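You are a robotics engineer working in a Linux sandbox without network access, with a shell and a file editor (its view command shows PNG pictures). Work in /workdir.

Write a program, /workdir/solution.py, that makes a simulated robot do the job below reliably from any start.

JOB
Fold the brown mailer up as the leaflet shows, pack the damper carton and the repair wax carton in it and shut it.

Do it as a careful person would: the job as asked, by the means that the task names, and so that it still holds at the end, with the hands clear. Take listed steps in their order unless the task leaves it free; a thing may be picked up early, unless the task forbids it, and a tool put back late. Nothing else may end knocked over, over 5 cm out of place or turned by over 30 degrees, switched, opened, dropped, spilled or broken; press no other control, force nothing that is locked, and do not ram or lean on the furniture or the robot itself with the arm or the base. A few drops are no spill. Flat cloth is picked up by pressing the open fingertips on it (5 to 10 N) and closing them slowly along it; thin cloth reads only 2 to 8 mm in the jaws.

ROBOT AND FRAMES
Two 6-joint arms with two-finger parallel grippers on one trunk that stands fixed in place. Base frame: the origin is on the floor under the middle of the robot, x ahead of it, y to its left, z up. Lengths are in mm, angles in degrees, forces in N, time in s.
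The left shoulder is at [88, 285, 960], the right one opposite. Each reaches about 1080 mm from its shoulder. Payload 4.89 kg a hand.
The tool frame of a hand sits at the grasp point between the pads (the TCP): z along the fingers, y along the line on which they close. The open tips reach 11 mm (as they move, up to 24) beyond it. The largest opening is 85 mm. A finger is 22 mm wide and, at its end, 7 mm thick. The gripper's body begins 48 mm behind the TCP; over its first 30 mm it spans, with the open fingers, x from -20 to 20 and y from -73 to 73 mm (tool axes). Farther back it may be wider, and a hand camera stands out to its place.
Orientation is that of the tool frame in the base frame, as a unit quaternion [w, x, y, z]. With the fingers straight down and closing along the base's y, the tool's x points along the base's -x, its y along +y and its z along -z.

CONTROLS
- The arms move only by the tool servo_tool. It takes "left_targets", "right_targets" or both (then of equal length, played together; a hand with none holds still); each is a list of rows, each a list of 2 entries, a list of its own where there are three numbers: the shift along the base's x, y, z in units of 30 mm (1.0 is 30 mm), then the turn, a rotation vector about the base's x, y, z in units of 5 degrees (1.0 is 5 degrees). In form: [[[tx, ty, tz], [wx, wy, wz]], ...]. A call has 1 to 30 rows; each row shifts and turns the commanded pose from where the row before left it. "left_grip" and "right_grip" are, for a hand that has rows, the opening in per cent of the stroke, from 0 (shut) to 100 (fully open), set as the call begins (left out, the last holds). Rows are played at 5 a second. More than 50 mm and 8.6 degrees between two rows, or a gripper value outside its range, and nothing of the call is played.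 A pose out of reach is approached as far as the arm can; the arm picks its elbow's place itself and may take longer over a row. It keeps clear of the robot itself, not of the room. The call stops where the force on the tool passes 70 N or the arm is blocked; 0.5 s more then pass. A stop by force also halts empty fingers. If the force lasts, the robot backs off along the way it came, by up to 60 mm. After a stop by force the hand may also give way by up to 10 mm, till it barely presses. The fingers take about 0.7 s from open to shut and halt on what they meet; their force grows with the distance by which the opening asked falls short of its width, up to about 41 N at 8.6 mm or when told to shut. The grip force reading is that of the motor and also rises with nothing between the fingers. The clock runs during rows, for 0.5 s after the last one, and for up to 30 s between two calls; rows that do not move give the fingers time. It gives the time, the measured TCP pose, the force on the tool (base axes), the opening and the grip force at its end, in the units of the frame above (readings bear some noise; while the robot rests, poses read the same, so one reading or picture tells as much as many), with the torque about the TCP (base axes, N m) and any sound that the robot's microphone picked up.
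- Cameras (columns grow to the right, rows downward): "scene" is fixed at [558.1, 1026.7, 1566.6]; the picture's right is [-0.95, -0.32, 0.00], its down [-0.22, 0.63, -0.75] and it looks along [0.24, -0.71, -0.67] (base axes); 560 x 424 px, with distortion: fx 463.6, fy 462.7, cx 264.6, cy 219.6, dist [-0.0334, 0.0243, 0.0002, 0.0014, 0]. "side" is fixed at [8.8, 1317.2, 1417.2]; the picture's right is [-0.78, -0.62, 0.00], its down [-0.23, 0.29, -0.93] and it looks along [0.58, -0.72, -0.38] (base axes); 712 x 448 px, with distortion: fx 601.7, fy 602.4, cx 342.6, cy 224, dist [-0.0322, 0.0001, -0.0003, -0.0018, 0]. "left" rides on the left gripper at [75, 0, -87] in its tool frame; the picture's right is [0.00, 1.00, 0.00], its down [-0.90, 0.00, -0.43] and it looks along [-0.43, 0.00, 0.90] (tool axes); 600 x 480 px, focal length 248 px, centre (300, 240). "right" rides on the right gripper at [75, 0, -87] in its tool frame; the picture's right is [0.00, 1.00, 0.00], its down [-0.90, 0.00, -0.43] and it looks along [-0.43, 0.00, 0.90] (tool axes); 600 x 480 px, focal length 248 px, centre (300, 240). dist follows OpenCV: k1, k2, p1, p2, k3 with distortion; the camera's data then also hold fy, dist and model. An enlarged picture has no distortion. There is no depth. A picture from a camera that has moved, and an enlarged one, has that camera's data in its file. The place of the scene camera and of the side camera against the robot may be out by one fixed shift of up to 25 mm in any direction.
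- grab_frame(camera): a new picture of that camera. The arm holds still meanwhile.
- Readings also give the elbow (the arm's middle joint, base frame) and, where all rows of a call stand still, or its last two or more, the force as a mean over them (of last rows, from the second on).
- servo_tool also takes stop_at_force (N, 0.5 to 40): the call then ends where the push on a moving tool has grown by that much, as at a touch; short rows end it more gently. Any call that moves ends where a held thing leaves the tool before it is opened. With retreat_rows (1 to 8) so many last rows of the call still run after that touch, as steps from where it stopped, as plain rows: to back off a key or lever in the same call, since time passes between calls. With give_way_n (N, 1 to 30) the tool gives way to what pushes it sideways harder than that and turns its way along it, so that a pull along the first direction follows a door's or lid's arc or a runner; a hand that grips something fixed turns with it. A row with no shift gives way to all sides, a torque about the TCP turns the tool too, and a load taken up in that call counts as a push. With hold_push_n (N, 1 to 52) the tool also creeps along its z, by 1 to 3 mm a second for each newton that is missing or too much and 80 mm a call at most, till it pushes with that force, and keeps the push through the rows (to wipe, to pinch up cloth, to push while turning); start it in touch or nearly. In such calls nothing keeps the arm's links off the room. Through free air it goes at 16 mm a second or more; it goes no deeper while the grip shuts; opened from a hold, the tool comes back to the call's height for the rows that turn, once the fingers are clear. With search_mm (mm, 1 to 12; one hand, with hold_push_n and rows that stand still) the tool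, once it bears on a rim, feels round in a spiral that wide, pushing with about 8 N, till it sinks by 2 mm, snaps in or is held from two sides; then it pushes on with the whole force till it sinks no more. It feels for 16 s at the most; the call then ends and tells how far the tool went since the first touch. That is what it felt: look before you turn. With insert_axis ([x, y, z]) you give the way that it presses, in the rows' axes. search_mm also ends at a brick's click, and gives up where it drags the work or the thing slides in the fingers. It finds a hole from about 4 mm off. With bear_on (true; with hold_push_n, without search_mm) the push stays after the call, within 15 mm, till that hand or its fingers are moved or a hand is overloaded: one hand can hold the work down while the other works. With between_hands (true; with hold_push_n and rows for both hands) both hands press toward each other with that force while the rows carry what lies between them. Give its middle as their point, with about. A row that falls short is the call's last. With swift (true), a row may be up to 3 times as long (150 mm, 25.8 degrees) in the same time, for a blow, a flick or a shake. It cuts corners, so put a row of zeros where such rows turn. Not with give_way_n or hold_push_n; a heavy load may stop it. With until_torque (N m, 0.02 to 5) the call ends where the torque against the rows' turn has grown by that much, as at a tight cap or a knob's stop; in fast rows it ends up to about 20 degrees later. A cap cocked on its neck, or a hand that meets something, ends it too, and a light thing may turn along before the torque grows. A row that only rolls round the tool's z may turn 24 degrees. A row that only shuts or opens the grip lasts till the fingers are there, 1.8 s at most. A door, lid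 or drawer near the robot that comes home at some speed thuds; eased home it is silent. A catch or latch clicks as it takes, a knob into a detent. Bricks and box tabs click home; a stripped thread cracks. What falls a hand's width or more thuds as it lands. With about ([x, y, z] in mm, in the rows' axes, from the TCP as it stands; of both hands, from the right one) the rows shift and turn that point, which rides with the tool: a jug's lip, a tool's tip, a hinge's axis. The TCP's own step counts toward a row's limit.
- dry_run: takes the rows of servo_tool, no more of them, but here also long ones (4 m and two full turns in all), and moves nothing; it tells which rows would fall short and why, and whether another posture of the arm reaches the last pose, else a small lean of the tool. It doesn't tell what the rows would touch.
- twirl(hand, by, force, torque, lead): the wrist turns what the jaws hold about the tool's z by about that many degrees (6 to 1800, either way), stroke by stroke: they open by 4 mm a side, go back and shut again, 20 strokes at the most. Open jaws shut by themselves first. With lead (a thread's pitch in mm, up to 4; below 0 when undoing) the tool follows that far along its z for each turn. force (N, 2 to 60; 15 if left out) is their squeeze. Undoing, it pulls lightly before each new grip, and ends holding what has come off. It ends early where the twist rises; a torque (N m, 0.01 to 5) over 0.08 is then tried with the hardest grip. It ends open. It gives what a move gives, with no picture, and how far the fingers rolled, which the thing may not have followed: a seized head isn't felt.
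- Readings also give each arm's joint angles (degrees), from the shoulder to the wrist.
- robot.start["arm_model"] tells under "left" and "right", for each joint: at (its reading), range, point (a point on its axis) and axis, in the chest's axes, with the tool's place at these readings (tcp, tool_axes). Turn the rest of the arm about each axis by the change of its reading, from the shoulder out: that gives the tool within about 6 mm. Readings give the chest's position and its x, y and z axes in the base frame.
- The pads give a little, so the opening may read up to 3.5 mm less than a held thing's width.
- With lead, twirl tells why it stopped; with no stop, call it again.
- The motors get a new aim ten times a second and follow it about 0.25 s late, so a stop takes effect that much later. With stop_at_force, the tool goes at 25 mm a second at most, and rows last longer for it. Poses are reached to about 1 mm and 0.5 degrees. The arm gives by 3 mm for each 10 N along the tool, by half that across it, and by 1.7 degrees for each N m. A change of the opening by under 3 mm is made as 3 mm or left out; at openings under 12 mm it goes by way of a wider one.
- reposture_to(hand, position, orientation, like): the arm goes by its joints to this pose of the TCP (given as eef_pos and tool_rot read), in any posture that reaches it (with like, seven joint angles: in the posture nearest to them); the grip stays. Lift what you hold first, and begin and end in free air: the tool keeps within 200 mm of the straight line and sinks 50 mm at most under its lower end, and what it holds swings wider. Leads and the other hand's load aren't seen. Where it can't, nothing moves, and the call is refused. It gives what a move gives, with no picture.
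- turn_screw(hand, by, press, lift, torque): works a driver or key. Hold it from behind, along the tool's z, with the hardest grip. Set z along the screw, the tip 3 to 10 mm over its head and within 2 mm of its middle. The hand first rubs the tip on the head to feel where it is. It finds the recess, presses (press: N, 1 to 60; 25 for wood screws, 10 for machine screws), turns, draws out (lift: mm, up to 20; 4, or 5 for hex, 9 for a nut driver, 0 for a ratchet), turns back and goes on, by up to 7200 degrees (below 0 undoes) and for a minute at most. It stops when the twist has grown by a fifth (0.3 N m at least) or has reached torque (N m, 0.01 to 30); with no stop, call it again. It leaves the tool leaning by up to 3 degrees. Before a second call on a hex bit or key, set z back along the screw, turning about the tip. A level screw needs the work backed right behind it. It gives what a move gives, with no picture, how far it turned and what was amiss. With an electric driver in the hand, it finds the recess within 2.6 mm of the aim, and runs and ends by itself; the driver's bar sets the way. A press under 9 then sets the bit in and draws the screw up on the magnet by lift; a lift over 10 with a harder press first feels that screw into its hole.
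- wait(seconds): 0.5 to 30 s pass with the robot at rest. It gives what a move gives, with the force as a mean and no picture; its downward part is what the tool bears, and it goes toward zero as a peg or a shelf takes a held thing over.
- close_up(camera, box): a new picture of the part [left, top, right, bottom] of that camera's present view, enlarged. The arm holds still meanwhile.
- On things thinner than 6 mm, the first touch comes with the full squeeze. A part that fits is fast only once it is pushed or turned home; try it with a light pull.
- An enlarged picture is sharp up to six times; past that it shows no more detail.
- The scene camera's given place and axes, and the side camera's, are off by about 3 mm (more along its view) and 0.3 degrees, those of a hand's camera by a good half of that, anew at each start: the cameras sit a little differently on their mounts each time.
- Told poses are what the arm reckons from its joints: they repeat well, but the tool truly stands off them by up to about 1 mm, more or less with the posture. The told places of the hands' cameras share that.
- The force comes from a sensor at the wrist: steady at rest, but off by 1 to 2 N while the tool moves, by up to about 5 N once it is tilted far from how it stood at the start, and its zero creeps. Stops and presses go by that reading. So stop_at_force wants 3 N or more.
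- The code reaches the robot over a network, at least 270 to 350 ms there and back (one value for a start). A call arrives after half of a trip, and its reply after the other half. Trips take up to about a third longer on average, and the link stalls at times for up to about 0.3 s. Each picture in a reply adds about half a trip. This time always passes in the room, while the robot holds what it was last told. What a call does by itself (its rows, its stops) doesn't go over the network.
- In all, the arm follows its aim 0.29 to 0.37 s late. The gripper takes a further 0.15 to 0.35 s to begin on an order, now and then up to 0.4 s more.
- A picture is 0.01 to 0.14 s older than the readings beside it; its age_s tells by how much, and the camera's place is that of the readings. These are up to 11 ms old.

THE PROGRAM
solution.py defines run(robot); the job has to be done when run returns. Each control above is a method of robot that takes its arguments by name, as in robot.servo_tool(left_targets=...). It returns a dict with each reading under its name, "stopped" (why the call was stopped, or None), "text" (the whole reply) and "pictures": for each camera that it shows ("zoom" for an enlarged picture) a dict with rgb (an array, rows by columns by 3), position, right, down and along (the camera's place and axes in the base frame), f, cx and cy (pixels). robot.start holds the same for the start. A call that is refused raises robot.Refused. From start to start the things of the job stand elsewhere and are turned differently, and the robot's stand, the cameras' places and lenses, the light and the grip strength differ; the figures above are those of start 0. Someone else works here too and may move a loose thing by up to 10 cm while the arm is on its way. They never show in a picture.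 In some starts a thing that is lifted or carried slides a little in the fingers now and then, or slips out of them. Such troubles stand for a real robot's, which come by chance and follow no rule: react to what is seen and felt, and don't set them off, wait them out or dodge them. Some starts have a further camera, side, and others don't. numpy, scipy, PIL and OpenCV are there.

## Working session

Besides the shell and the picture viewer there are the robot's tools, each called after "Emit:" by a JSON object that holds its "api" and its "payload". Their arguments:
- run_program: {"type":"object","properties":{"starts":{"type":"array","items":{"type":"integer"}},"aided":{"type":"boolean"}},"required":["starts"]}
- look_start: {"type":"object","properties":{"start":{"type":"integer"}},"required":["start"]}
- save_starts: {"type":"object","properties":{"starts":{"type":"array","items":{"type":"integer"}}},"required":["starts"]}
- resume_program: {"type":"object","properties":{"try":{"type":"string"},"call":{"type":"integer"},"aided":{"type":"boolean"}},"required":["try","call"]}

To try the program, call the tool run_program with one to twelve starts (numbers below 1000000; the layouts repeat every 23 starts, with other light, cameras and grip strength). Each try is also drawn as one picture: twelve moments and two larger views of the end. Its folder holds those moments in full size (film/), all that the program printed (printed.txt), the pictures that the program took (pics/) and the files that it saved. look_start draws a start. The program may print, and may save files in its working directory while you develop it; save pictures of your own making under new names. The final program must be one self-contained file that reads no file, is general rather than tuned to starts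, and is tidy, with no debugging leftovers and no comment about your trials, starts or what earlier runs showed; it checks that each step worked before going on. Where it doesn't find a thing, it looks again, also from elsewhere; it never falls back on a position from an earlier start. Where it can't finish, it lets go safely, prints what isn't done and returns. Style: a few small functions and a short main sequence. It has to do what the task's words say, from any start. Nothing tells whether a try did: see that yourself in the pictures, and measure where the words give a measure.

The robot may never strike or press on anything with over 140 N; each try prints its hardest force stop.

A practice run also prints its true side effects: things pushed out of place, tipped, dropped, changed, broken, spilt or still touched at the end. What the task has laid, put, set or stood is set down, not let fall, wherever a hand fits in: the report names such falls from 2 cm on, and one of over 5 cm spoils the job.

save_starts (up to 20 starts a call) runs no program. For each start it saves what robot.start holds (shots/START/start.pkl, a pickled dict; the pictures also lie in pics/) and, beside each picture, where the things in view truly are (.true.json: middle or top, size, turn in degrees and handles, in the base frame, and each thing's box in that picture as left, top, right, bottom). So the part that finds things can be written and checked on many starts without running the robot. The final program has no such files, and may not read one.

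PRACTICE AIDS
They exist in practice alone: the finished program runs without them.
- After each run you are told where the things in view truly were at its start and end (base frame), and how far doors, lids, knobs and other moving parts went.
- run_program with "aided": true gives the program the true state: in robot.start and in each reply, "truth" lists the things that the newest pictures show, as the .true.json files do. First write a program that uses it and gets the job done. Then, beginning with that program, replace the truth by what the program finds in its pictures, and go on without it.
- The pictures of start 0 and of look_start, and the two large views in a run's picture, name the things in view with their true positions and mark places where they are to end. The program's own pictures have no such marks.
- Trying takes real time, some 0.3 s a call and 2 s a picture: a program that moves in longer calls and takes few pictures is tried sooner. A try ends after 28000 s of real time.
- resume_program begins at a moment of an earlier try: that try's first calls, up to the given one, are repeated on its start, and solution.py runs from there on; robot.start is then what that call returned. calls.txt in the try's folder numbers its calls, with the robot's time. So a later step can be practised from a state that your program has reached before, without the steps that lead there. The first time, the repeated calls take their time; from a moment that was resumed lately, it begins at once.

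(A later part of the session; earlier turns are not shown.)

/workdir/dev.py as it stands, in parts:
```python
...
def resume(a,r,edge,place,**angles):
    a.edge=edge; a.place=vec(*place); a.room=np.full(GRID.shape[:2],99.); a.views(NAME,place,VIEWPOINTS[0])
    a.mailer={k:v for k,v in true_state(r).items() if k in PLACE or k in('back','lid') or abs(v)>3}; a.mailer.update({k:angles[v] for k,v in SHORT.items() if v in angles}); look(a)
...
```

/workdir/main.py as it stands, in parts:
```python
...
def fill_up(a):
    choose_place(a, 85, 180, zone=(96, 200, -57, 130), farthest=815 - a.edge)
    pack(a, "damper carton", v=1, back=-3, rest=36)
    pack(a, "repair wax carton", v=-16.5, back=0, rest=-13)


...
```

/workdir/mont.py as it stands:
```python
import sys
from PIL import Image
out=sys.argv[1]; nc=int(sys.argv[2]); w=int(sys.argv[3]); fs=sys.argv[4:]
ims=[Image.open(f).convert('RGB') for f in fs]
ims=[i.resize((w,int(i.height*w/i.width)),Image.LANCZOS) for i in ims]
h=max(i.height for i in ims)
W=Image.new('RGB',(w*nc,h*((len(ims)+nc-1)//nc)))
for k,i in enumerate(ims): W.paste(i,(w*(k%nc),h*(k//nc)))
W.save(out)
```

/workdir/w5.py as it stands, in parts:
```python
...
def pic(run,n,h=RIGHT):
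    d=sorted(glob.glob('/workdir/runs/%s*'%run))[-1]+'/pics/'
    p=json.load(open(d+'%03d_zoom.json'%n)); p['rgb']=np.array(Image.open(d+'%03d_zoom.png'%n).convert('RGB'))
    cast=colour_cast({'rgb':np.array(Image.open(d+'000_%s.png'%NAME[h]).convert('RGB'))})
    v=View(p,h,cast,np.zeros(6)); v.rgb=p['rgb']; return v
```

Emit:
{"api": "run_program", "payload": {"starts": [123,118,131,132,133,134,135,136,137]}}

```text
start 123: the program ran to its end; ended at 820 s after 346 calls; force stops 0; side effects: none; picture: runs/062_start123/film.png
truly, at the start (base frame, mm): brown mailer middle [723.0, 146.0, 741.0], turned -103.0 degrees; damper carton middle [864.0, -259.0, 761.0], turned 7.0 degrees; brown mailer inside top [727.0, 145.0, 743.0], turned -103.0 degrees; repair wax carton middle [854.0, -179.0, 760.0], turned 7.0 degrees; brown mailer left outer wall middle [751.0, 268.0, 741.0], turned to -0.0 degrees (shut 90.0, open 0.0); brown mailer left front ear middle [664.0, 277.0, 741.0], turned to -0.0 degrees (shut 90.0, open 0.0); brown mailer left wall top middle [759.0, 302.0, 741.0], turned to 0.0 degrees (shut 90.0, open 0.0); brown mailer left inner wall middle [766.0, 336.0, 741.0], turned to 0.0 degrees (shut 90.0, open 0.0); brown mailer front wall middle [638.0, 166.0, 741.0], turned to 0.0 degrees (shut 90.0, open 0.0); brown mailer left back ear middle [833.0, 239.0, 741.0], turned to 0.0 degrees (shut 90.0, open 0.0); brown mailer back wall middle [809.0, 127.0, 741.0], turned to -0.0 degrees (shut 90.0, open 0.0); brown mailer left lid wing middle [917.0, 210.0, 741.0], turned to 0.0 degrees (shut 90.0, open 0.0); brown mailer right front ear middle [613.0, 53.0, 741.0], turned to -0.0 degrees (shut 90.0, open 0.0); brown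 mailer right outer wall middle [696.0, 24.0, 741.0], turned to -0.0 degrees (shut 90.0, open 0.0); brown mailer lid middle [893.0, 108.0, 741.0], turned to -0.0 degrees (shut 90.0, open 0.0); brown mailer right back ear middle [782.0, 15.0, 741.0], turned to 0.0 degrees (shut 90.0, open 0.0)
truly, at the end (base frame, mm): brown mailer middle [662.0, 180.0, 741.0], turned -90.0 degrees; damper carton middle [693.0, 181.0, 752.0], turned 90.0 degrees; brown mailer inside top [666.0, 180.0, 743.0], turned -90.0 degrees; repair wax carton middle [642.0, 180.0, 751.0], turned 90.0 degrees; brown mailer left wall top middle [662.0, 270.0, 805.0], turned to 81.1 degrees (shut 90.0, open 0.0); brown mailer right wall top middle [662.0, 90.0, 805.0], turned to 80.7 degrees (shut 90.0, open 0.0); brown mailer left lid wing middle [663.0, 262.0, 780.0], turned to 91.0 degrees (shut 90.0, open 0.0); brown mailer left outer wall middle [662.0, 274.0, 773.0], turned to 89.6 degrees (shut 90.0, open 0.0); brown mailer right lid wing middle [663.0, 99.0, 780.0], turned to 92.3 degrees (shut 90.0, open 0.0); brown mailer right outer wall middle [662.0, 87.0, 773.0], turned to 89.6 degrees (shut 90.0, open 0.0); brown mailer left inner wall middle [662.0, 267.0, 775.0], turned to 98.2 degrees (shut 90.0, open 0.0); brown mailer left front ear middle [630.0, 270.0, 772.0], turned to 89.5 degrees (shut 90.0, open 0.0); brown mailer right inner wall middle [662.0, 94.0, 775.0], turned to 98.6 degrees (shut 90.0, open 0.0); brown mailer right front ear middle [630.0, 90.0, 772.0], turned to 89.5 degrees (shut 90.0, open 0.0); brown mailer left back ear middle [693.0, 270.0, 771.0], turned to 89.5 degrees (shut 90.0, open 0.0); brown mailer right back ear middle [693.0, 90.0, 771.0], turned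 to 89.5 degrees (shut 90.0, open 0.0)
truly, parts that move: brown mailer left outer wall turns from 90 (shut) to 0 (open) degrees: -0 at the start, -0 to 90.3 on the way, 89.6 at the end; brown mailer left front ear turns from 90 (shut) to 0 (open) degrees: -0 at the start, -48.3 to 117.6 on the way, 89.5 at the end; brown mailer left wall top turns from 90 (shut) to 0 (open) degrees: 0 at the start, 0 to 99 on the way, 81.1 at the end; brown mailer left inner wall turns from 90 (shut) to 0 (open) degrees: 0 at the start, 0 to 108.2 on the way, 98.2 at the end; brown mailer front wall turns from 90 (shut) to 0 (open) degrees: 0 at the start, -10.6 to 152.3 on the way, 89.2 at the end; brown mailer left back ear turns from 90 (shut) to 0 (open) degrees: 0 at the start, -78.2 to 121.2 on the way, 89.5 at the end; brown mailer back wall turns from 90 (shut) to 0 (open) degrees: -0 at the start, -0.5 to 161.5 on the way, 91.2 at the end; brown mailer left lid wing turns from 90 (shut) to 0 (open) degrees: 0 at the start, -0.3 to 158 on the way, 91 at the end

start 118: the program ran to its end; ended at 913 s after 378 calls; force stops 0; side effects: none; picture: runs/062_start118/film.png
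truly, at the start (base frame, mm): brown mailer middle [700.0, 196.0, 741.0], turned -80.0 degrees; damper carton middle [794.0, -120.0, 761.0], turned -151.0 degrees; brown mailer inside top [703.0, 196.0, 743.0], turned -80.0 degrees; repair wax carton middle [833.0, -190.0, 760.0], turned -151.0 degrees; brown mailer left wall top middle [671.0, 353.0, 741.0], turned to 0.0 degrees (shut 90.0, open 0.0); brown mailer left inner wall middle [665.0, 387.0, 741.0], turned to 0.0 degrees (shut 90.0, open 0.0); brown mailer left outer wall middle [677.0, 319.0, 741.0], turned to -0.0 degrees (shut 90.0, open 0.0); brown mailer left back ear middle [764.0, 324.0, 741.0], turned to 0.0 degrees (shut 90.0, open 0.0); brown mailer left front ear middle [594.0, 293.0, 741.0], turned to -0.0 degrees (shut 90.0, open 0.0); brown mailer left lid wing middle [853.0, 330.0, 741.0], turned to 0.0 degrees (shut 90.0, open 0.0); brown mailer back wall middle [786.0, 211.0, 741.0], turned to -0.0 degrees (shut 90.0, open 0.0); brown mailer front wall middle [613.0, 180.0, 741.0], turned to 0.0 degrees (shut 90.0, open 0.0); brown mailer lid middle [871.0, 227.0, 741.0], turned to -0.0 degrees (shut 90.0, open 0.0); spares board middle [810.0, -148.0, 746.0], turned -151.0 degrees; brown mailer right inner wall middle [734.0, 5.0, 741.0], turned to 0.0 degrees (shut 90.0, open 0.0); brown mailer right front ear middle [635.0, 67.0, 741.0], turned to -0.0 degrees (shut 90.0, open 0.0)
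truly, at the end (base frame, mm): brown mailer middle [663.0, 180.0, 741.0], turned -90.0 degrees; damper carton middle [692.0, 181.0, 752.0], turned -92.0 degrees; brown mailer inside top [667.0, 180.0, 743.0], turned -90.0 degrees; repair wax carton middle [645.0, 178.0, 751.0], turned -90.0 degrees; brown mailer left wall top middle [663.0, 271.0, 805.0], turned to 80.7 degrees (shut 90.0, open 0.0); brown mailer right wall top middle [663.0, 90.0, 805.0], turned to 81.2 degrees (shut 90.0, open 0.0); brown mailer left lid wing middle [664.0, 262.0, 780.0], turned to 91.3 degrees (shut 90.0, open 0.0); brown mailer right lid wing middle [664.0, 99.0, 779.0], turned to 92.2 degrees (shut 90.0, open 0.0); brown mailer left outer wall middle [663.0, 274.0, 773.0], turned to 89.6 degrees (shut 90.0, open 0.0); brown mailer right outer wall middle [663.0, 87.0, 773.0], turned to 89.6 degrees (shut 90.0, open 0.0); brown mailer left inner wall middle [663.0, 267.0, 775.0], turned to 98.6 degrees (shut 90.0, open 0.0); brown mailer right inner wall middle [663.0, 94.0, 775.0], turned to 98.1 degrees (shut 90.0, open 0.0); brown mailer left front ear middle [631.0, 270.0, 772.0], turned to 89.5 degrees (shut 90.0, open 0.0); brown mailer right front ear middle [631.0, 90.0, 772.0], turned to 89.5 degrees (shut 90.0, open 0.0); brown mailer left back ear middle [694.0, 270.0, 771.0], turned to 89.5 degrees (shut 90.0, open 0.0); brown mailer right back ear middle [694.0, 90.0, 771.0], turned to 89.5 degrees (shut 90.0, open 0.0)
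truly, parts that move: brown mailer left wall top turns from 90 (shut) to 0 (open) degrees: 0 at the start, 0 to 99 on the way, 80.7 at the end; brown mailer left inner wall turns from 90 (shut) to 0 (open) degrees: 0 at the start, 0 to 108.5 on the way, 98.6 at the end; brown mailer left outer wall turns from 90 (shut) to 0 (open) degrees: -0 at the start, -2.5 to 90.3 on the way, 89.6 at the end; brown mailer left back ear turns from 90 (shut) to 0 (open) degrees: 0 at the start, -76.3 to 120.8 on the way, 89.5 at the end; brown mailer left front ear turns from 90 (shut) to 0 (open) degrees: -0 at the start, -33.3 to 117.2 on the way, 89.5 at the end; brown mailer left lid wing turns from 90 (shut) to 0 (open) degrees: 0 at the start, -0.9 to 157.7 on the way, 91.3 at the end; brown mailer back wall turns from 90 (shut) to 0 (open) degrees: -0 at the start, -0.4 to 161.2 on the way, 91.1 at the end; brown mailer front wall turns from 90 (shut) to 0 (open) degrees: 0 at the start, -11.2 to 148.5 on the way, 89.3 at the end

start 131: the program ran to its end; ended at 832 s after 355 calls; force stops 0; side effects: none; picture: runs/062_start131/film.png
truly, at the start (base frame, mm): brown mailer middle [749.0, 210.0, 741.0], turned -93.0 degrees; damper carton middle [713.0, -159.0, 761.0], turned -51.0 degrees; brown mailer inside top [753.0, 210.0, 743.0], turned -93.0 degrees; repair wax carton middle [775.0, -108.0, 760.0], turned -51.0 degrees; brown mailer left front ear middle [669.0, 330.0, 741.0], turned to -0.0 degrees (shut 90.0, open 0.0); brown mailer left wall top middle [759.0, 369.0, 741.0], turned to 0.0 degrees (shut 90.0, open 0.0); brown mailer left outer wall middle [757.0, 335.0, 741.0], turned to -0.0 degrees (shut 90.0, open 0.0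); brown mailer left inner wall middle [761.0, 404.0, 741.0], turned to 0.0 degrees (shut 90.0, open 0.0); brown mailer front wall middle [662.0, 215.0, 741.0], turned to 0.0 degrees (shut 90.0, open 0.0); spares board middle [738.0, -139.0, 746.0], turned -51.0 degrees; brown mailer left back ear middle [842.0, 320.0, 741.0], turned to 0.0 degrees (shut 90.0, open 0.0); brown mailer right front ear middle [656.0, 100.0, 741.0], turned to -0.0 degrees (shut 90.0, open 0.0); brown mailer back wall middle [837.0, 205.0, 741.0], turned to -0.0 degrees (shut 90.0, open 0.0); brown mailer right inner wall middle [738.0, 16.0, 741.0], turned to 0.0 degrees (shut 90.0, open 0.0); brown mailer right outer wall middle [742.0, 85.0, 741.0], turned to -0.0 degrees (shut 90.0, open 0.0); brown mailer right wall top middle [740.0, 50.0, 741.0], turned to 0.0 degrees (shut 90.0, open 0.0)
truly, at the end (base frame, mm): brown mailer middle [662.0, 189.0, 741.0], turned -91.0 degrees; damper carton middle [691.0, 187.0, 752.0], turned -93.0 degrees; brown mailer inside top [666.0, 189.0, 743.0], turned -91.0 degrees; repair wax carton middle [644.0, 190.0, 751.0], turned -91.0 degrees; brown mailer right wall top middle [660.0, 99.0, 805.0], turned to 80.8 degrees (shut 90.0, open 0.0); brown mailer left wall top middle [665.0, 280.0, 805.0], turned to 81.2 degrees (shut 90.0, open 0.0); brown mailer right lid wing middle [661.0, 108.0, 780.0], turned to 91.1 degrees (shut 90.0, open 0.0); brown mailer right outer wall middle [660.0, 96.0, 773.0], turned to 89.6 degrees (shut 90.0, open 0.0); brown mailer left lid wing middle [665.0, 271.0, 780.0], turned to 91.6 degrees (shut 90.0, open 0.0); brown mailer right inner wall middle [660.0, 103.0, 775.0], turned to 98.5 degrees (shut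 90.0, open 0.0); brown mailer left outer wall middle [665.0, 283.0, 773.0], turned to 89.6 degrees (shut 90.0, open 0.0); brown mailer right front ear middle [628.0, 100.0, 772.0], turned to 89.5 degrees (shut 90.0, open 0.0); brown mailer left front ear middle [633.0, 280.0, 772.0], turned to 89.5 degrees (shut 90.0, open 0.0); brown mailer left inner wall middle [665.0, 276.0, 775.0], turned to 98.1 degrees (shut 90.0, open 0.0); brown mailer right back ear middle [691.0, 99.0, 771.0], turned to 89.5 degrees (shut 90.0, open 0.0); brown mailer left back ear middle [696.0, 279.0, 771.0], turned to 89.5 degrees (shut 90.0, open 0.0)
truly, parts that move: brown mailer left front ear turns from 90 (shut) to 0 (open) degrees: -0 at the start, -29.1 to 115.1 on the way, 89.5 at the end; brown mailer left wall top turns from 90 (shut) to 0 (open) degrees: 0 at the start, 0 to 99 on the way, 81.2 at the end; brown mailer left outer wall turns from 90 (shut) to 0 (open) degrees: -0 at the start, -0 to 90.3 on the way, 89.6 at the end; brown mailer left inner wall turns from 90 (shut) to 0 (open) degrees: 0 at the start, 0 to 108.6 on the way, 98.1 at the end; brown mailer front wall turns from 90 (shut) to 0 (open) degrees: 0 at the start, -10.7 to 147.5 on the way, 89.3 at the end; brown mailer left back ear turns from 90 (shut) to 0 (open) degrees: 0 at the start, -77 to 122.6 on the way, 89.5 at the end; brown mailer right front ear turns from 90 (shut) to 0 (open) degrees: -0 at the start, -29.1 to 118.2 on the way, 89.5 at the end; brown mailer back wall turns from 90 (shut) to 0 (open) degrees: -0 at the start, -0.4 to 161.3 on the way, 91.1 at the end

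start 132: the program ran to its end; ended at 853 s after 358 calls; force stops 0; side effects: none; picture: runs/062_start132/film.png
truly, at the start (base frame, mm): brown mailer middle [780.0, 240.0, 741.0], turned -107.0 degrees; damper carton middle [890.0, -60.0, 761.0], turned -112.0 degrees; brown mailer inside top [784.0, 238.0, 743.0], turned -107.0 degrees; repair wax carton middle [964.0, -90.0, 760.0], turned -112.0 degrees; brown mailer left front ear middle [730.0, 375.0, 741.0], turned to -0.0 degrees (shut 90.0, open 0.0); brown mailer left wall top middle [826.0, 393.0, 741.0], turned to 0.0 degrees (shut 90.0, open 0.0); brown mailer left inner wall middle [836.0, 425.0, 741.0], turned to 0.0 degrees (shut 90.0, open 0.0); brown mailer left outer wall middle [816.0, 359.0, 741.0], turned to -0.0 degrees (shut 90.0, open 0.0); brown mailer front wall middle [696.0, 265.0, 741.0], turned to 0.0 degrees (shut 90.0, open 0.0); brown mailer left back ear middle [896.0, 325.0, 741.0], turned to 0.0 degrees (shut 90.0, open 0.0); brown mailer right inner wall middle [724.0, 54.0, 741.0], turned to 0.0 degrees (shut 90.0, open 0.0); brown mailer right front ear middle [664.0, 154.0, 741.0], turned to -0.0 degrees (shut 90.0, open 0.0); brown mailer back wall middle [865.0, 214.0, 741.0], turned to -0.0 degrees (shut 90.0, open 0.0); brown mailer right wall top middle [734.0, 87.0, 741.0], turned to 0.0 degrees (shut 90.0, open 0.0); spares board middle [920.0, -72.0, 746.0], turned -112.0 degrees; brown mailer right outer wall middle [744.0, 120.0, 741.0], turned to -0.0 degrees (shut 90.0, open 0.0)
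truly, at the end (base frame, mm): brown mailer middle [714.0, 185.0, 741.0], turned -91.0 degrees; damper carton middle [744.0, 183.0, 752.0], turned -91.0 degrees; brown mailer inside top [718.0, 185.0, 743.0], turned -91.0 degrees; repair wax carton middle [697.0, 181.0, 751.0], turned -90.0 degrees; brown mailer right wall top middle [713.0, 95.0, 805.0], turned to 80.7 degrees (shut 90.0, open 0.0); brown mailer left wall top middle [714.0, 275.0, 805.0], turned to 80.8 degrees (shut 90.0, open 0.0); brown mailer right lid wing middle [714.0, 103.0, 779.0], turned to 91.4 degrees (shut 90.0, open 0.0); brown mailer left lid wing middle [715.0, 266.0, 779.0], turned to 91.7 degrees (shut 90.0, open 0.0); brown mailer right outer wall middle [713.0, 91.0, 773.0], turned to 89.6 degrees (shut 90.0, open 0.0); brown mailer left outer wall middle [714.0, 278.0, 773.0], turned to 89.6 degrees (shut 90.0, open 0.0); brown mailer right inner wall middle [713.0, 99.0, 775.0], turned to 98.6 degrees (shut 90.0, open 0.0); brown mailer left inner wall middle [714.0, 271.0, 775.0], turned to 98.5 degrees (shut 90.0, open 0.0); brown mailer left front ear middle [683.0, 275.0, 772.0], turned to 89.5 degrees (shut 90.0, open 0.0); brown mailer right front ear middle [681.0, 95.0, 772.0], turned to 89.5 degrees (shut 90.0, open 0.0); brown mailer right back ear middle [744.0, 95.0, 771.0], turned to 89.5 degrees (shut 90.0, open 0.0); brown mailer left back ear middle [745.0, 275.0, 771.0], turned to 89.5 degrees (shut 90.0, open 0.0)
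truly, parts that move: brown mailer left front ear turns from 90 (shut) to 0 (open) degrees: -0 at the start, -51.3 to 116.8 on the way, 89.5 at the end; brown mailer left wall top turns from 90 (shut) to 0 (open) degrees: 0 at the start, 0 to 99.1 on the way, 80.8 at the end; brown mailer left inner wall turns from 90 (shut) to 0 (open) degrees: 0 at the start, 0 to 107.6 on the way, 98.5 at the end; brown mailer left outer wall turns from 90 (shut) to 0 (open) degrees: -0 at the start, -0 to 90.3 on the way, 89.6 at the end; brown mailer front wall turns from 90 (shut) to 0 (open) degrees: 0 at the start, -11.1 to 153.2 on the way, 89.3 at the end; brown mailer left back ear turns from 90 (shut) to 0 (open) degrees: 0 at the start, -76.3 to 122.5 on the way, 89.5 at the end; brown mailer right inner wall turns from 90 (shut) to 0 (open) degrees: 0 at the start, 0 to 109.1 on the way, 98.6 at the end; brown mailer right front ear turns from 90 (shut) to 0 (open) degrees: -0 at the start, -51.3 to 116.7 on the way, 89.5 at the end

start 133: the program ran to its end; ended at 822 s after 357 calls; force stops 0; side effects: none; picture: runs/062_start133/film.png
truly, at the start (base frame, mm): brown mailer middle [750.0, 272.0, 741.0], turned -127.0 degrees; damper carton middle [896.0, -110.0, 761.0], turned 128.0 degrees; brown mailer inside top [754.0, 269.0, 743.0], turned -127.0 degrees; repair wax carton middle [833.0, -159.0, 760.0], turned 128.0 degrees; brown mailer front wall middle [681.0, 325.0, 741.0], turned to 0.0 degrees (shut 90.0, open 0.0); brown mailer right front ear middle [612.0, 232.0, 741.0], turned to -0.0 degrees (shut 90.0, open 0.0); brown mailer left front ear middle [751.0, 416.0, 741.0], turned to -0.0 degrees (shut 90.0, open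 0.0); brown mailer right outer wall middle [675.0, 172.0, 741.0], turned to -0.0 degrees (shut 90.0, open 0.0); brown mailer left outer wall middle [826.0, 371.0, 741.0], turned to -0.0 degrees (shut 90.0, open 0.0); brown mailer right wall top middle [654.0, 144.0, 741.0], turned to 0.0 degrees (shut 90.0, open 0.0); brown mailer left wall top middle [847.0, 399.0, 741.0], turned to 0.0 degrees (shut 90.0, open 0.0); brown mailer right inner wall middle [633.0, 117.0, 741.0], turned to 0.0 degrees (shut 90.0, open 0.0); brown mailer back wall middle [821.0, 219.0, 741.0], turned to -0.0 degrees (shut 90.0, open 0.0); brown mailer left inner wall middle [868.0, 427.0, 741.0], turned to 0.0 degrees (shut 90.0, open 0.0); brown mailer right back ear middle [750.0, 128.0, 741.0], turned to 0.0 degrees (shut 90.0, open 0.0); brown mailer left back ear middle [889.0, 311.0, 741.0], turned to 0.0 degrees (shut 90.0, open 0.0)
truly, at the end (base frame, mm): brown mailer middle [713.0, 183.0, 741.0], turned -89.0 degrees; damper carton middle [741.0, 183.0, 752.0], turned -92.0 degrees; brown mailer inside top [717.0, 183.0, 743.0], turned -89.0 degrees; repair wax carton middle [694.0, 182.0, 751.0], turned 89.0 degrees; brown mailer left wall top middle [711.0, 273.0, 805.0], turned to 80.9 degrees (shut 90.0, open 0.0); brown mailer right wall top middle [716.0, 92.0, 805.0], turned to 80.7 degrees (shut 90.0, open 0.0); brown mailer left lid wing middle [712.0, 264.0, 780.0], turned to 90.9 degrees (shut 90.0, open 0.0); brown mailer right lid wing middle [716.0, 101.0, 780.0], turned to 91.1 degrees (shut 90.0, open 0.0); brown mailer left outer wall middle [711.0, 276.0, 773.0], turned to 89.6 degrees (shut 90.0, open 0.0); brown mailer right outer wall middle [716.0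, 89.0, 773.0], turned to 89.6 degrees (shut 90.0, open 0.0); brown mailer left inner wall middle [711.0, 269.0, 775.0], turned to 98.3 degrees (shut 90.0, open 0.0); brown mailer right front ear middle [684.0, 92.0, 772.0], turned to 89.5 degrees (shut 90.0, open 0.0); brown mailer right inner wall middle [716.0, 96.0, 775.0], turned to 98.6 degrees (shut 90.0, open 0.0); brown mailer left front ear middle [679.0, 272.0, 772.0], turned to 89.5 degrees (shut 90.0, open 0.0); brown mailer left back ear middle [742.0, 273.0, 771.0], turned to 89.5 degrees (shut 90.0, open 0.0); brown mailer right back ear middle [747.0, 93.0, 771.0], turned to 89.5 degrees (shut 90.0, open 0.0)
truly, parts that move: brown mailer front wall turns from 90 (shut) to 0 (open) degrees: 0 at the start, -10.8 to 147.3 on the way, 89.2 at the end; brown mailer right front ear turns from 90 (shut) to 0 (open) degrees: -0 at the start, -28 to 114.8 on the way, 89.5 at the end; brown mailer left front ear turns from 90 (shut) to 0 (open) degrees: -0 at the start, -28 to 114.2 on the way, 89.5 at the end; brown mailer right outer wall turns from 90 (shut) to 0 (open) degrees: -0 at the start, -0 to 90.3 on the way, 89.6 at the end; brown mailer left outer wall turns from 90 (shut) to 0 (open) degrees: -0 at the start, -0 to 90.2 on the way, 89.6 at the end; brown mailer right wall top turns from 90 (shut) to 0 (open) degrees: 0 at the start, 0 to 99.1 on the way, 80.7 at the end; brown mailer left wall top turns from 90 (shut) to 0 (open) degrees: 0 at the start, 0 to 98.8 on the way, 80.9 at the end; brown mailer right inner wall turns from 90 (shut) to 0 (open) degrees: 0 at the start, 0 to 109 on the way, 98.6 at the end

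start 134: the program ran to its end; ended at 819 s after 348 calls; force stops 0; side effects: none; picture: runs/062_start134/film.png
truly, at the start (base frame, mm): brown mailer middle [776.0, 98.0, 741.0], turned -117.0 degrees; damper carton middle [947.0, -240.0, 761.0], turned 82.0 degrees; brown mailer inside top [780.0, 96.0, 743.0], turned -117.0 degrees; repair wax carton middle [868.0, -229.0, 760.0], turned 82.0 degrees; brown mailer left front ear middle [751.0, 240.0, 741.0], turned to -0.0 degrees (shut 90.0, open 0.0); brown mailer front wall middle [698.0, 138.0, 741.0], turned to 0.0 degrees (shut 90.0, open 0.0); brown mailer left outer wall middle [833.0, 210.0, 741.0], turned to -0.0 degrees (shut 90.0, open 0.0); brown mailer right front ear middle [647.0, 35.0, 741.0], turned to -0.0 degrees (shut 90.0, open 0.0); brown mailer left wall top middle [848.0, 241.0, 741.0], turned to 0.0 degrees (shut 90.0, open 0.0); brown mailer left inner wall middle [864.0, 271.0, 741.0], turned to 0.0 degrees (shut 90.0, open 0.0); brown mailer right outer wall middle [720.0, -13.0, 741.0], turned to -0.0 degrees (shut 90.0, open 0.0); brown mailer left back ear middle [906.0, 162.0, 741.0], turned to 0.0 degrees (shut 90.0, open 0.0); brown mailer back wall middle [855.0, 58.0, 741.0], turned to -0.0 degrees (shut 90.0, open 0.0); brown mailer right wall top middle [704.0, -45.0, 741.0], turned to 0.0 degrees (shut 90.0, open 0.0); brown mailer right inner wall middle [689.0, -75.0, 741.0], turned to 0.0 degrees (shut 90.0, open 0.0); brown mailer right back ear middle [802.0, -44.0, 741.0], turned to 0.0 degrees (shut 90.0, open 0.0)
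truly, at the end (base frame, mm): brown mailer middle [714.0, 180.0, 741.0], turned -90.0 degrees; damper carton middle [744.0, 179.0, 752.0], turned 90.0 degrees; brown mailer inside top [718.0, 180.0, 743.0], turned -90.0 degrees; repair wax carton middle [695.0, 176.0, 751.0], turned 89.0 degrees; brown mailer left wall top middle [714.0, 270.0, 805.0], turned to 81.3 degrees (shut 90.0, open 0.0); brown mailer right wall top middle [713.0, 90.0, 805.0], turned to 80.8 degrees (shut 90.0, open 0.0); brown mailer left lid wing middle [715.0, 261.0, 779.0], turned to 92.5 degrees (shut 90.0, open 0.0); brown mailer left outer wall middle [714.0, 273.0, 773.0], turned to 89.6 degrees (shut 90.0, open 0.0); brown mailer left inner wall middle [714.0, 266.0, 775.0], turned to 98.0 degrees (shut 90.0, open 0.0); brown mailer left front ear middle [683.0, 270.0, 772.0], turned to 89.5 degrees (shut 90.0, open 0.0); brown mailer right lid wing middle [714.0, 98.0, 779.0], turned to 90.8 degrees (shut 90.0, open 0.0); brown mailer right outer wall middle [713.0, 86.0, 773.0], turned to 89.6 degrees (shut 90.0, open 0.0); brown mailer right inner wall middle [713.0, 93.0, 775.0], turned to 98.4 degrees (shut 90.0, open 0.0); brown mailer right front ear middle [681.0, 90.0, 772.0], turned to 89.5 degrees (shut 90.0, open 0.0); brown mailer left back ear middle [745.0, 270.0, 771.0], turned to 89.5 degrees (shut 90.0, open 0.0); brown mailer right back ear middle [744.0, 89.0, 771.0], turned to 89.5 degrees (shut 90.0, open 0.0)
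truly, parts that move: brown mailer left front ear turns from 90 (shut) to 0 (open) degrees: -0 at the start, -48.9 to 116.2 on the way, 89.5 at the end; brown mailer front wall turns from 90 (shut) to 0 (open) degrees: 0 at the start, -10.8 to 152.4 on the way, 89.3 at the end; brown mailer left outer wall turns from 90 (shut) to 0 (open) degrees: -0 at the start, -0 to 90.3 on the way, 89.6 at the end; brown mailer right front ear turns from 90 (shut) to 0 (open) degrees: -0 at the start, -48.9 to 116.2 on the way, 89.5 at the end; brown mailer left wall top turns from 90 (shut) to 0 (open) degrees: 0 at the start, 0 to 99.2 on the way, 81.3 at the end; brown mailer left inner wall turns from 90 (shut) to 0 (open) degrees: 0 at the start, 0 to 99.9 on the way, 98 at the end; brown mailer right outer wall turns from 90 (shut) to 0 (open) degrees: -0 at the start, -0 to 90.4 on the way, 89.6 at the end; brown mailer left back ear turns from 90 (shut) to 0 (open) degrees: 0 at the start, -77 to 122.1 on the way, 89.5 at the end

start 135: the program ran to its end; ended at 814 s after 347 calls; force stops 0; side effects: none; picture: runs/062_start135/film.png
truly, at the start (base frame, mm): brown mailer middle [774.0, 100.0, 741.0], turned -137.0 degrees; damper carton middle [745.0, -256.0, 761.0], turned 134.0 degrees; brown mailer inside top [776.0, 98.0, 743.0], turned -137.0 degrees; repair wax carton middle [687.0, -311.0, 760.0], turned 134.0 degrees; brown mailer front wall middle [714.0, 164.0, 741.0], turned to 0.0 degrees (shut 90.0, open 0.0); brown mailer right front ear middle [631.0, 85.0, 741.0], turned to -0.0 degrees (shut 90.0, open 0.0); brown mailer left front ear middle [798.0, 242.0, 741.0], turned to -0.0 degrees (shut 90.0, open 0.0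); brown mailer right outer wall middle [683.0, 15.0, 741.0], turned to -0.0 degrees (shut 90.0, open 0.0); brown mailer right wall top middle [657.0, -9.0, 741.0], turned to 0.0 degrees (shut 90.0, open 0.0); spares board middle [722.0, -278.0, 746.0], turned 134.0 degrees; brown mailer right inner wall middle [632.0, -33.0, 741.0], turned to 0.0 degrees (shut 90.0, open 0.0); brown mailer left outer wall middle [865.0, 186.0, 741.0], turned to -0.0 degrees (shut 90.0, open 0.0); brown mailer back wall middle [834.0, 36.0, 741.0], turned to -0.0 degrees (shut 90.0, open 0.0); brown mailer right back ear middle [749.0, -41.0, 741.0], turned to 0.0 degrees (shut 90.0, open 0.0); brown mailer left wall top middle [890.0, 210.0, 741.0], turned to 0.0 degrees (shut 90.0, open 0.0); brown mailer left inner wall middle [915.0, 234.0, 741.0], turned to 0.0 degrees (shut 90.0, open 0.0)
truly, at the end (base frame, mm): brown mailer middle [663.0, 179.0, 741.0], turned -90.0 degrees; damper carton middle [690.0, 178.0, 752.0], turned 86.0 degrees; brown mailer inside top [667.0, 179.0, 743.0], turned -90.0 degrees; repair wax carton middle [643.0, 180.0, 751.0], turned 90.0 degrees; brown mailer left wall top middle [663.0, 269.0, 805.0], turned to 85.1 degrees (shut 90.0, open 0.0); brown mailer right wall top middle [662.0, 89.0, 805.0], turned to 80.8 degrees (shut 90.0, open 0.0); brown mailer left lid wing middle [664.0, 261.0, 779.0], turned to 90.8 degrees (shut 90.0, open 0.0); brown mailer right lid wing middle [663.0, 97.0, 779.0], turned to 90.7 degrees (shut 90.0, open 0.0); brown mailer left outer wall middle [663.0, 273.0, 773.0], turned to 89.6 degrees (shut 90.0, open 0.0); brown mailer right outer wall middle [662.0, 86.0, 773.0], turned to 89.6 degrees (shut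 90.0, open 0.0); brown mailer left front ear middle [631.0, 269.0, 772.0], turned to 89.5 degrees (shut 90.0, open 0.0); brown mailer right inner wall middle [662.0, 93.0, 775.0], turned to 98.5 degrees (shut 90.0, open 0.0); brown mailer left inner wall middle [663.0, 265.0, 774.0], turned to 94.3 degrees (shut 90.0, open 0.0); brown mailer right front ear middle [630.0, 89.0, 772.0], turned to 89.5 degrees (shut 90.0, open 0.0); brown mailer left back ear middle [694.0, 269.0, 771.0], turned to 89.5 degrees (shut 90.0, open 0.0); brown mailer right back ear middle [693.0, 89.0, 771.0], turned to 89.5 degrees (shut 90.0, open 0.0)
truly, parts that move: brown mailer front wall turns from 90 (shut) to 0 (open) degrees: 0 at the start, -10.7 to 148.1 on the way, 89.3 at the end; brown mailer right front ear turns from 90 (shut) to 0 (open) degrees: -0 at the start, -31.7 to 116.3 on the way, 89.5 at the end; brown mailer left front ear turns from 90 (shut) to 0 (open) degrees: -0 at the start, -31.7 to 114.7 on the way, 89.5 at the end; brown mailer right outer wall turns from 90 (shut) to 0 (open) degrees: -0 at the start, -0 to 90.4 on the way, 89.6 at the end; brown mailer right wall top turns from 90 (shut) to 0 (open) degrees: 0 at the start, 0 to 99.3 on the way, 80.8 at the end; brown mailer right inner wall turns from 90 (shut) to 0 (open) degrees: 0 at the start, 0 to 109 on the way, 98.5 at the end; brown mailer left outer wall turns from 90 (shut) to 0 (open) degrees: -0 at the start, -0 to 90.4 on the way, 89.6 at the end; brown mailer back wall turns from 90 (shut) to 0 (open) degrees: -0 at the start, -0.5 to 161.2 on the way, 91.1 at the end

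start 136: the program ran to its end; ended at 824 s after 356 calls; force stops 0; side effects: none; picture: runs/062_start136/film.png
truly, at the start (base frame, mm): brown mailer middle [780.0, 290.0, 741.0], turned -105.0 degrees; damper carton middle [816.0, -165.0, 761.0], turned -5.0 degrees; brown mailer inside top [784.0, 289.0, 743.0], turned -105.0 degrees; repair wax carton middle [824.0, -85.0, 760.0], turned -5.0 degrees; brown mailer front wall middle [695.0, 313.0, 741.0], turned to 0.0 degrees (shut 90.0, open 0.0); brown mailer right front ear middle [667.0, 201.0, 741.0], turned to -0.0 degrees (shut 90.0, open 0.0); brown mailer left front ear middle [726.0, 423.0, 741.0], turned to -0.0 degrees (shut 90.0, open 0.0); brown mailer right outer wall middle [748.0, 169.0, 741.0], turned to -0.0 degrees (shut 90.0, open 0.0); brown mailer left outer wall middle [812.0, 411.0, 741.0], turned to -0.0 degrees (shut 90.0, open 0.0); brown mailer right wall top middle [739.0, 136.0, 741.0], turned to 0.0 degrees (shut 90.0, open 0.0); brown mailer left wall top middle [821.0, 445.0, 741.0], turned to 0.0 degrees (shut 90.0, open 0.0); brown mailer right inner wall middle [730.0, 103.0, 741.0], turned to 0.0 degrees (shut 90.0, open 0.0); brown mailer left inner wall middle [830.0, 478.0, 741.0], turned to 0.0 degrees (shut 90.0, open 0.0); brown mailer back wall middle [865.0, 267.0, 741.0], turned to -0.0 degrees (shut 90.0, open 0.0); brown mailer right back ear middle [834.0, 157.0, 741.0], turned to 0.0 degrees (shut 90.0, open 0.0); brown mailer left back ear middle [894.0, 379.0, 741.0], turned to 0.0 degrees (shut 90.0, open 0.0)
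truly, at the end (base frame, mm): brown mailer middle [666.0, 191.0, 741.0], turned -89.0 degrees; damper carton middle [695.0, 192.0, 752.0], turned 88.0 degrees; brown mailer inside top [670.0, 191.0, 743.0], turned -89.0 degrees; repair wax carton middle [649.0, 189.0, 751.0], turned 91.0 degrees; brown mailer left wall top middle [666.0, 281.0, 805.0], turned to 80.7 degrees (shut 90.0, open 0.0); brown mailer right wall top middle [667.0, 101.0, 805.0], turned to 80.7 degrees (shut 90.0, open 0.0); brown mailer left lid wing middle [667.0, 272.0, 779.0], turned to 90.9 degrees (shut 90.0, open 0.0); brown mailer left outer wall middle [666.0, 284.0, 773.0], turned to 89.6 degrees (shut 90.0, open 0.0); brown mailer right lid wing middle [668.0, 109.0, 779.0], turned to 90.7 degrees (shut 90.0, open 0.0); brown mailer right outer wall middle [667.0, 97.0, 773.0], turned to 89.6 degrees (shut 90.0, open 0.0); brown mailer left inner wall middle [666.0, 277.0, 775.0], turned to 98.6 degrees (shut 90.0, open 0.0); brown mailer left front ear middle [634.0, 281.0, 772.0], turned to 89.5 degrees (shut 90.0, open 0.0); brown mailer right front ear middle [635.0, 100.0, 772.0], turned to 89.5 degrees (shut 90.0, open 0.0); brown mailer right inner wall middle [667.0, 104.0, 775.0], turned to 98.5 degrees (shut 90.0, open 0.0); brown mailer left back ear middle [696.0, 281.0, 771.0], turned to 89.5 degrees (shut 90.0, open 0.0); brown mailer right back ear middle [698.0, 101.0, 771.0], turned to 89.5 degrees (shut 90.0, open 0.0)
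truly, parts that move: brown mailer front wall turns from 90 (shut) to 0 (open) degrees: 0 at the start, -12.4 to 148.8 on the way, 89.2 at the end; brown mailer right front ear turns from 90 (shut) to 0 (open) degrees: -0 at the start, -34.7 to 117.4 on the way, 89.5 at the end; brown mailer left front ear turns from 90 (shut) to 0 (open) degrees: -0 at the start, -34.7 to 115.6 on the way, 89.5 at the end; brown mailer right outer wall turns from 90 (shut) to 0 (open) degrees: -0 at the start, -0 to 90.3 on the way, 89.6 at the end; brown mailer left outer wall turns from 90 (shut) to 0 (open) degrees: -0 at the start, -0 to 90.3 on the way, 89.6 at the end; brown mailer right wall top turns from 90 (shut) to 0 (open) degrees: 0 at the start, 0 to 99.1 on the way, 80.7 at the end; brown mailer left wall top turns from 90 (shut) to 0 (open) degrees: 0 at the start, 0 to 98.9 on the way, 80.7 at the end; brown mailer right inner wall turns from 90 (shut) to 0 (open) degrees: 0 at the start, 0 to 106.5 on the way, 98.5 at the end

start 137: the program ran to its end; ended at 840 s after 360 calls; force stops 0; side effects: none; picture: runs/062_start137/film.png
truly, at the start (base frame, mm): brown mailer middle [765.0, 313.0, 741.0], turned -118.0 degrees; damper carton middle [776.0, -101.0, 761.0], turned 3.0 degrees; brown mailer inside top [769.0, 312.0, 743.0], turned -118.0 degrees; repair wax carton middle [771.0, -21.0, 760.0], turned 3.0 degrees; brown mailer front wall middle [687.0, 354.0, 741.0], turned to 0.0 degrees (shut 90.0, open 0.0); brown mailer right front ear middle [635.0, 251.0, 741.0], turned to -0.0 degrees (shut 90.0, open 0.0); brown mailer left front ear middle [741.0, 455.0, 741.0], turned to -0.0 degrees (shut 90.0, open 0.0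); brown mailer right outer wall middle [707.0, 203.0, 741.0], turned to -0.0 degrees (shut 90.0, open 0.0); brown mailer right wall top middle [691.0, 172.0, 741.0], turned to 0.0 degrees (shut 90.0, open 0.0); brown mailer right inner wall middle [675.0, 141.0, 741.0], turned to 0.0 degrees (shut 90.0, open 0.0); brown mailer left outer wall middle [823.0, 424.0, 741.0], turned to -0.0 degrees (shut 90.0, open 0.0); brown mailer left wall top middle [839.0, 455.0, 741.0], turned to 0.0 degrees (shut 90.0, open 0.0); brown mailer left inner wall middle [855.0, 486.0, 741.0], turned to 0.0 degrees (shut 90.0, open 0.0); brown mailer back wall middle [843.0, 273.0, 741.0], turned to -0.0 degrees (shut 90.0, open 0.0)
truly, at the end (base frame, mm): brown mailer middle [665.0, 235.0, 741.0], turned -88.0 degrees; damper carton middle [695.0, 237.0, 752.0], turned 91.0 degrees; brown mailer inside top [669.0, 235.0, 743.0], turned -88.0 degrees; repair wax carton middle [647.0, 233.0, 751.0], turned 92.0 degrees; brown mailer left wall top middle [663.0, 325.0, 805.0], turned to 80.6 degrees (shut 90.0, open 0.0); brown mailer right wall top middle [667.0, 145.0, 805.0], turned to 80.6 degrees (shut 90.0, open 0.0); brown mailer left lid wing middle [663.0, 316.0, 780.0], turned to 92.1 degrees (shut 90.0, open 0.0); brown mailer right lid wing middle [668.0, 154.0, 779.0], turned to 92.9 degrees (shut 90.0, open 0.0); brown mailer left outer wall middle [662.0, 329.0, 773.0], turned to 89.6 degrees (shut 90.0, open 0.0); brown mailer right outer wall middle [667.0, 142.0, 773.0], turned to 89.6 degrees (shut 90.0, open 0.0); brown mailer right front ear middle [635.0, 144.0, 772.0], turned to 89.5 degrees (shut 90.0, open 0.0); brown mailer left inner wall middle [663.0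, 322.0, 775.0], turned to 98.7 degrees (shut 90.0, open 0.0); brown mailer right inner wall middle [667.0, 149.0, 775.0], turned to 98.6 degrees (shut 90.0, open 0.0); brown mailer left front ear middle [631.0, 324.0, 772.0], turned to 89.5 degrees (shut 90.0, open 0.0); brown mailer left back ear middle [693.0, 326.0, 771.0], turned to 89.5 degrees (shut 90.0, open 0.0); brown mailer right back ear middle [698.0, 146.0, 771.0], turned to 89.5 degrees (shut 90.0, open 0.0)
truly, parts that move: brown mailer front wall turns from 90 (shut) to 0 (open) degrees: 0 at the start, -10.3 to 149.2 on the way, 89.2 at the end; brown mailer right front ear turns from 90 (shut) to 0 (open) degrees: -0 at the start, -36.1 to 116 on the way, 89.5 at the end; brown mailer left front ear turns from 90 (shut) to 0 (open) degrees: -0 at the start, -36.1 to 115.1 on the way, 89.5 at the end; brown mailer right outer wall turns from 90 (shut) to 0 (open) degrees: -0 at the start, -0 to 90.4 on the way, 89.6 at the end; brown mailer right wall top turns from 90 (shut) to 0 (open) degrees: 0 at the start, 0 to 99.2 on the way, 80.6 at the end; brown mailer right inner wall turns from 90 (shut) to 0 (open) degrees: 0 at the start, 0 to 108.8 on the way, 98.6 at the end; brown mailer left outer wall turns from 90 (shut) to 0 (open) degrees: -0 at the start, -0 to 90.4 on the way, 89.6 at the end; brown mailer left wall top turns from 90 (shut) to 0 (open) degrees: 0 at the start, 0 to 98.9 on the way, 80.6 at the end
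```

```bash
cd /workdir && cmp main.py solution.py
for s in 118 123; do ls runs/062_start$s/pics/*.png | sed 's/.*\///;s/_zoom.png//' | awk '$1>245 && $1<345' | tr '\n' ' '; echo; done; grep -n "" runs/061_start123/calls.txt | sed -n 232,250p | cut -d: -f2
```

```text
246 247 250 251 273 274 277 278 286 287 289 290 292 294 301 307 308 310 311 323 324 326 327 329 331 334 340 
250 251 253 254 257 259 261 267 274 275 277 278 290 291 293 294 296 298 300 307 313 314 316 317 336 337 339 340 
232 537.7 s servo_tool
233 540.6 s servo_tool
234 542.2 s servo_tool
235 549.1 s servo_tool
236 552.1 s servo_tool
237 554.2 s servo_tool
238 557.6 s servo_tool
239 558.0 s close_up
240 558.6 s close_up
241 563.4 s servo_tool
242 563.7 s close_up
243 566.6 s servo_tool
244 566.9 s close_up
245 569.7 s servo_tool
246 570.0 s close_up
247 577.0 s servo_tool
248 578.1 s servo_tool
249 582.2 s servo_tool
250 582.5 s close_up
```

```bash
cd /workdir && P=runs/062_start118/pics; Q=runs/062_start123/pics; python3 mont.py m.png 4 380 $P/273_zoom.png $P/277_zoom.png $P/286_zoom.png $P/292_zoom.png $P/294_zoom.png $P/301_zoom.png $Q/259_zoom.png $Q/261_zoom.png; for s in 118; do ls runs/062_start$s/pics/*.png | sed 's/.*\///;s/_zoom.png//' | tr '\n' ' '; echo; done
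```

```text
000_left.png 000_right.png 000_scene.png 000_side.png 002 003 006 007 009 010 013 014 017 018 020 022 030 031 034 035 053 054 057 058 078 079 083 084 100 101 104 106 124 125 129 130 148 149 152 153 173 174 178 179 198 199 202 203 225 226 230 231 246 247 250 251 273 274 277 278 286 287 289 290 292 294 301 307 308 310 311 323 324 326 327 329 331 334 340 346 347 349 351 369 370 372 373 391 392 394 395 409 410 412 413 430 431 
```

View /workdir/m.png

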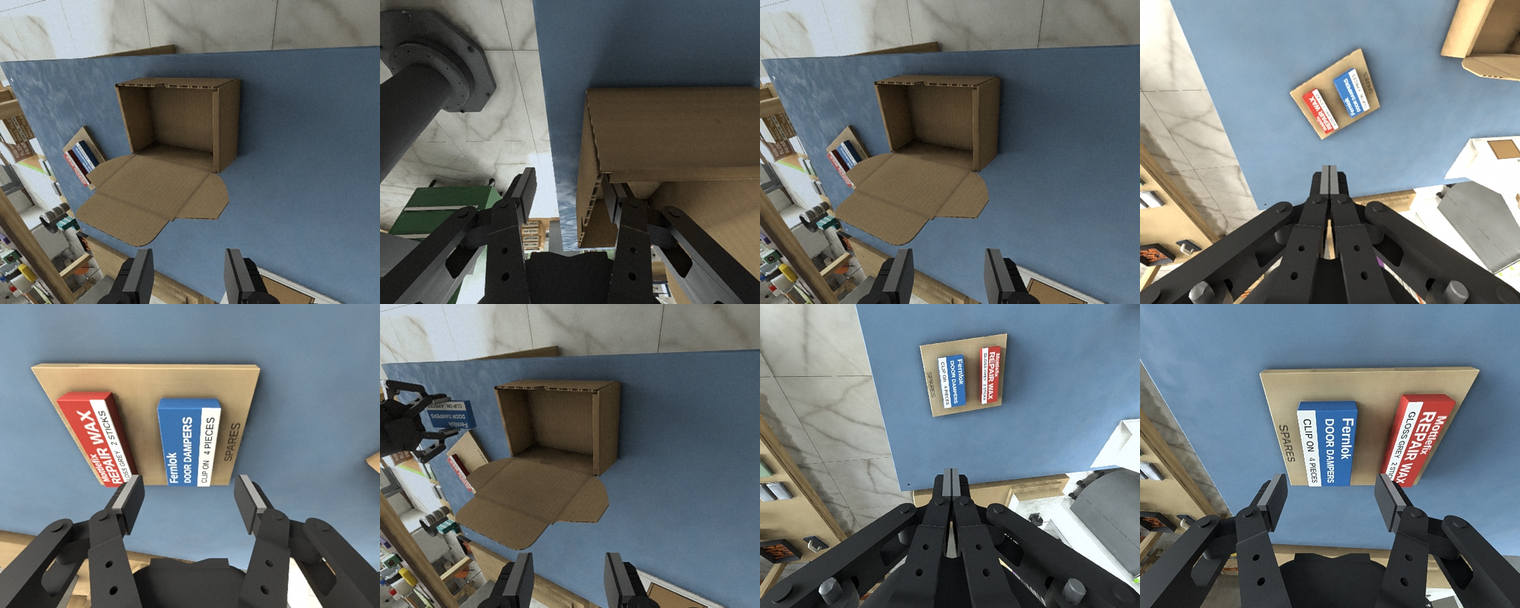

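```bash
cd /workdir && sed -n 250,285p runs/061_start123/calls.txt | tr '\n' ';'; cat > t.py <<'EOF'
def main(a, r):
    resume(a, r, 575, (660, 180, -90), fw=89, bw=89, l=-10, low=90, row=90, lwt=81, rwt=81, liw=98, riw=98, lfe=90, rfe=90, lbe=90, rbe=90)
    fill_up(a)
EOF
sh mk.sh; cat mk.sh
```

```text
250 582.5 s close_up;251 583.0 s close_up;252 587.7 s servo_tool;253 588.0 s close_up;254 590.9 s servo_tool;255 591.2 s close_up;256 598.3 s servo_tool;257 599.5 s servo_tool;258 602.7 s servo_tool;259 603.0 s close_up;260 603.5 s close_up;261 608.3 s servo_tool;262 608.6 s close_up;263 611.4 s servo_tool;264 611.8 s close_up;265 618.9 s servo_tool;266 620.1 s servo_tool;267 623.2 s servo_tool;268 623.5 s close_up;269 624.0 s close_up;270 628.7 s servo_tool;271 629.1 s close_up;272 632.7 s servo_tool;273 633.0 s close_up;274 640.0 s servo_tool;275 641.1 s servo_tool;276 644.3 s servo_tool;277 644.7 s close_up;278 645.1 s close_up;279 649.8 s servo_tool;280 650.1 s close_up;281 652.8 s servo_tool;282 653.1 s close_up;283 660.1 s servo_tool;284 661.2 s servo_tool;285 664.4 s servo_tool;cat main.py dev.py ${1:-t.py} > solution.py
```

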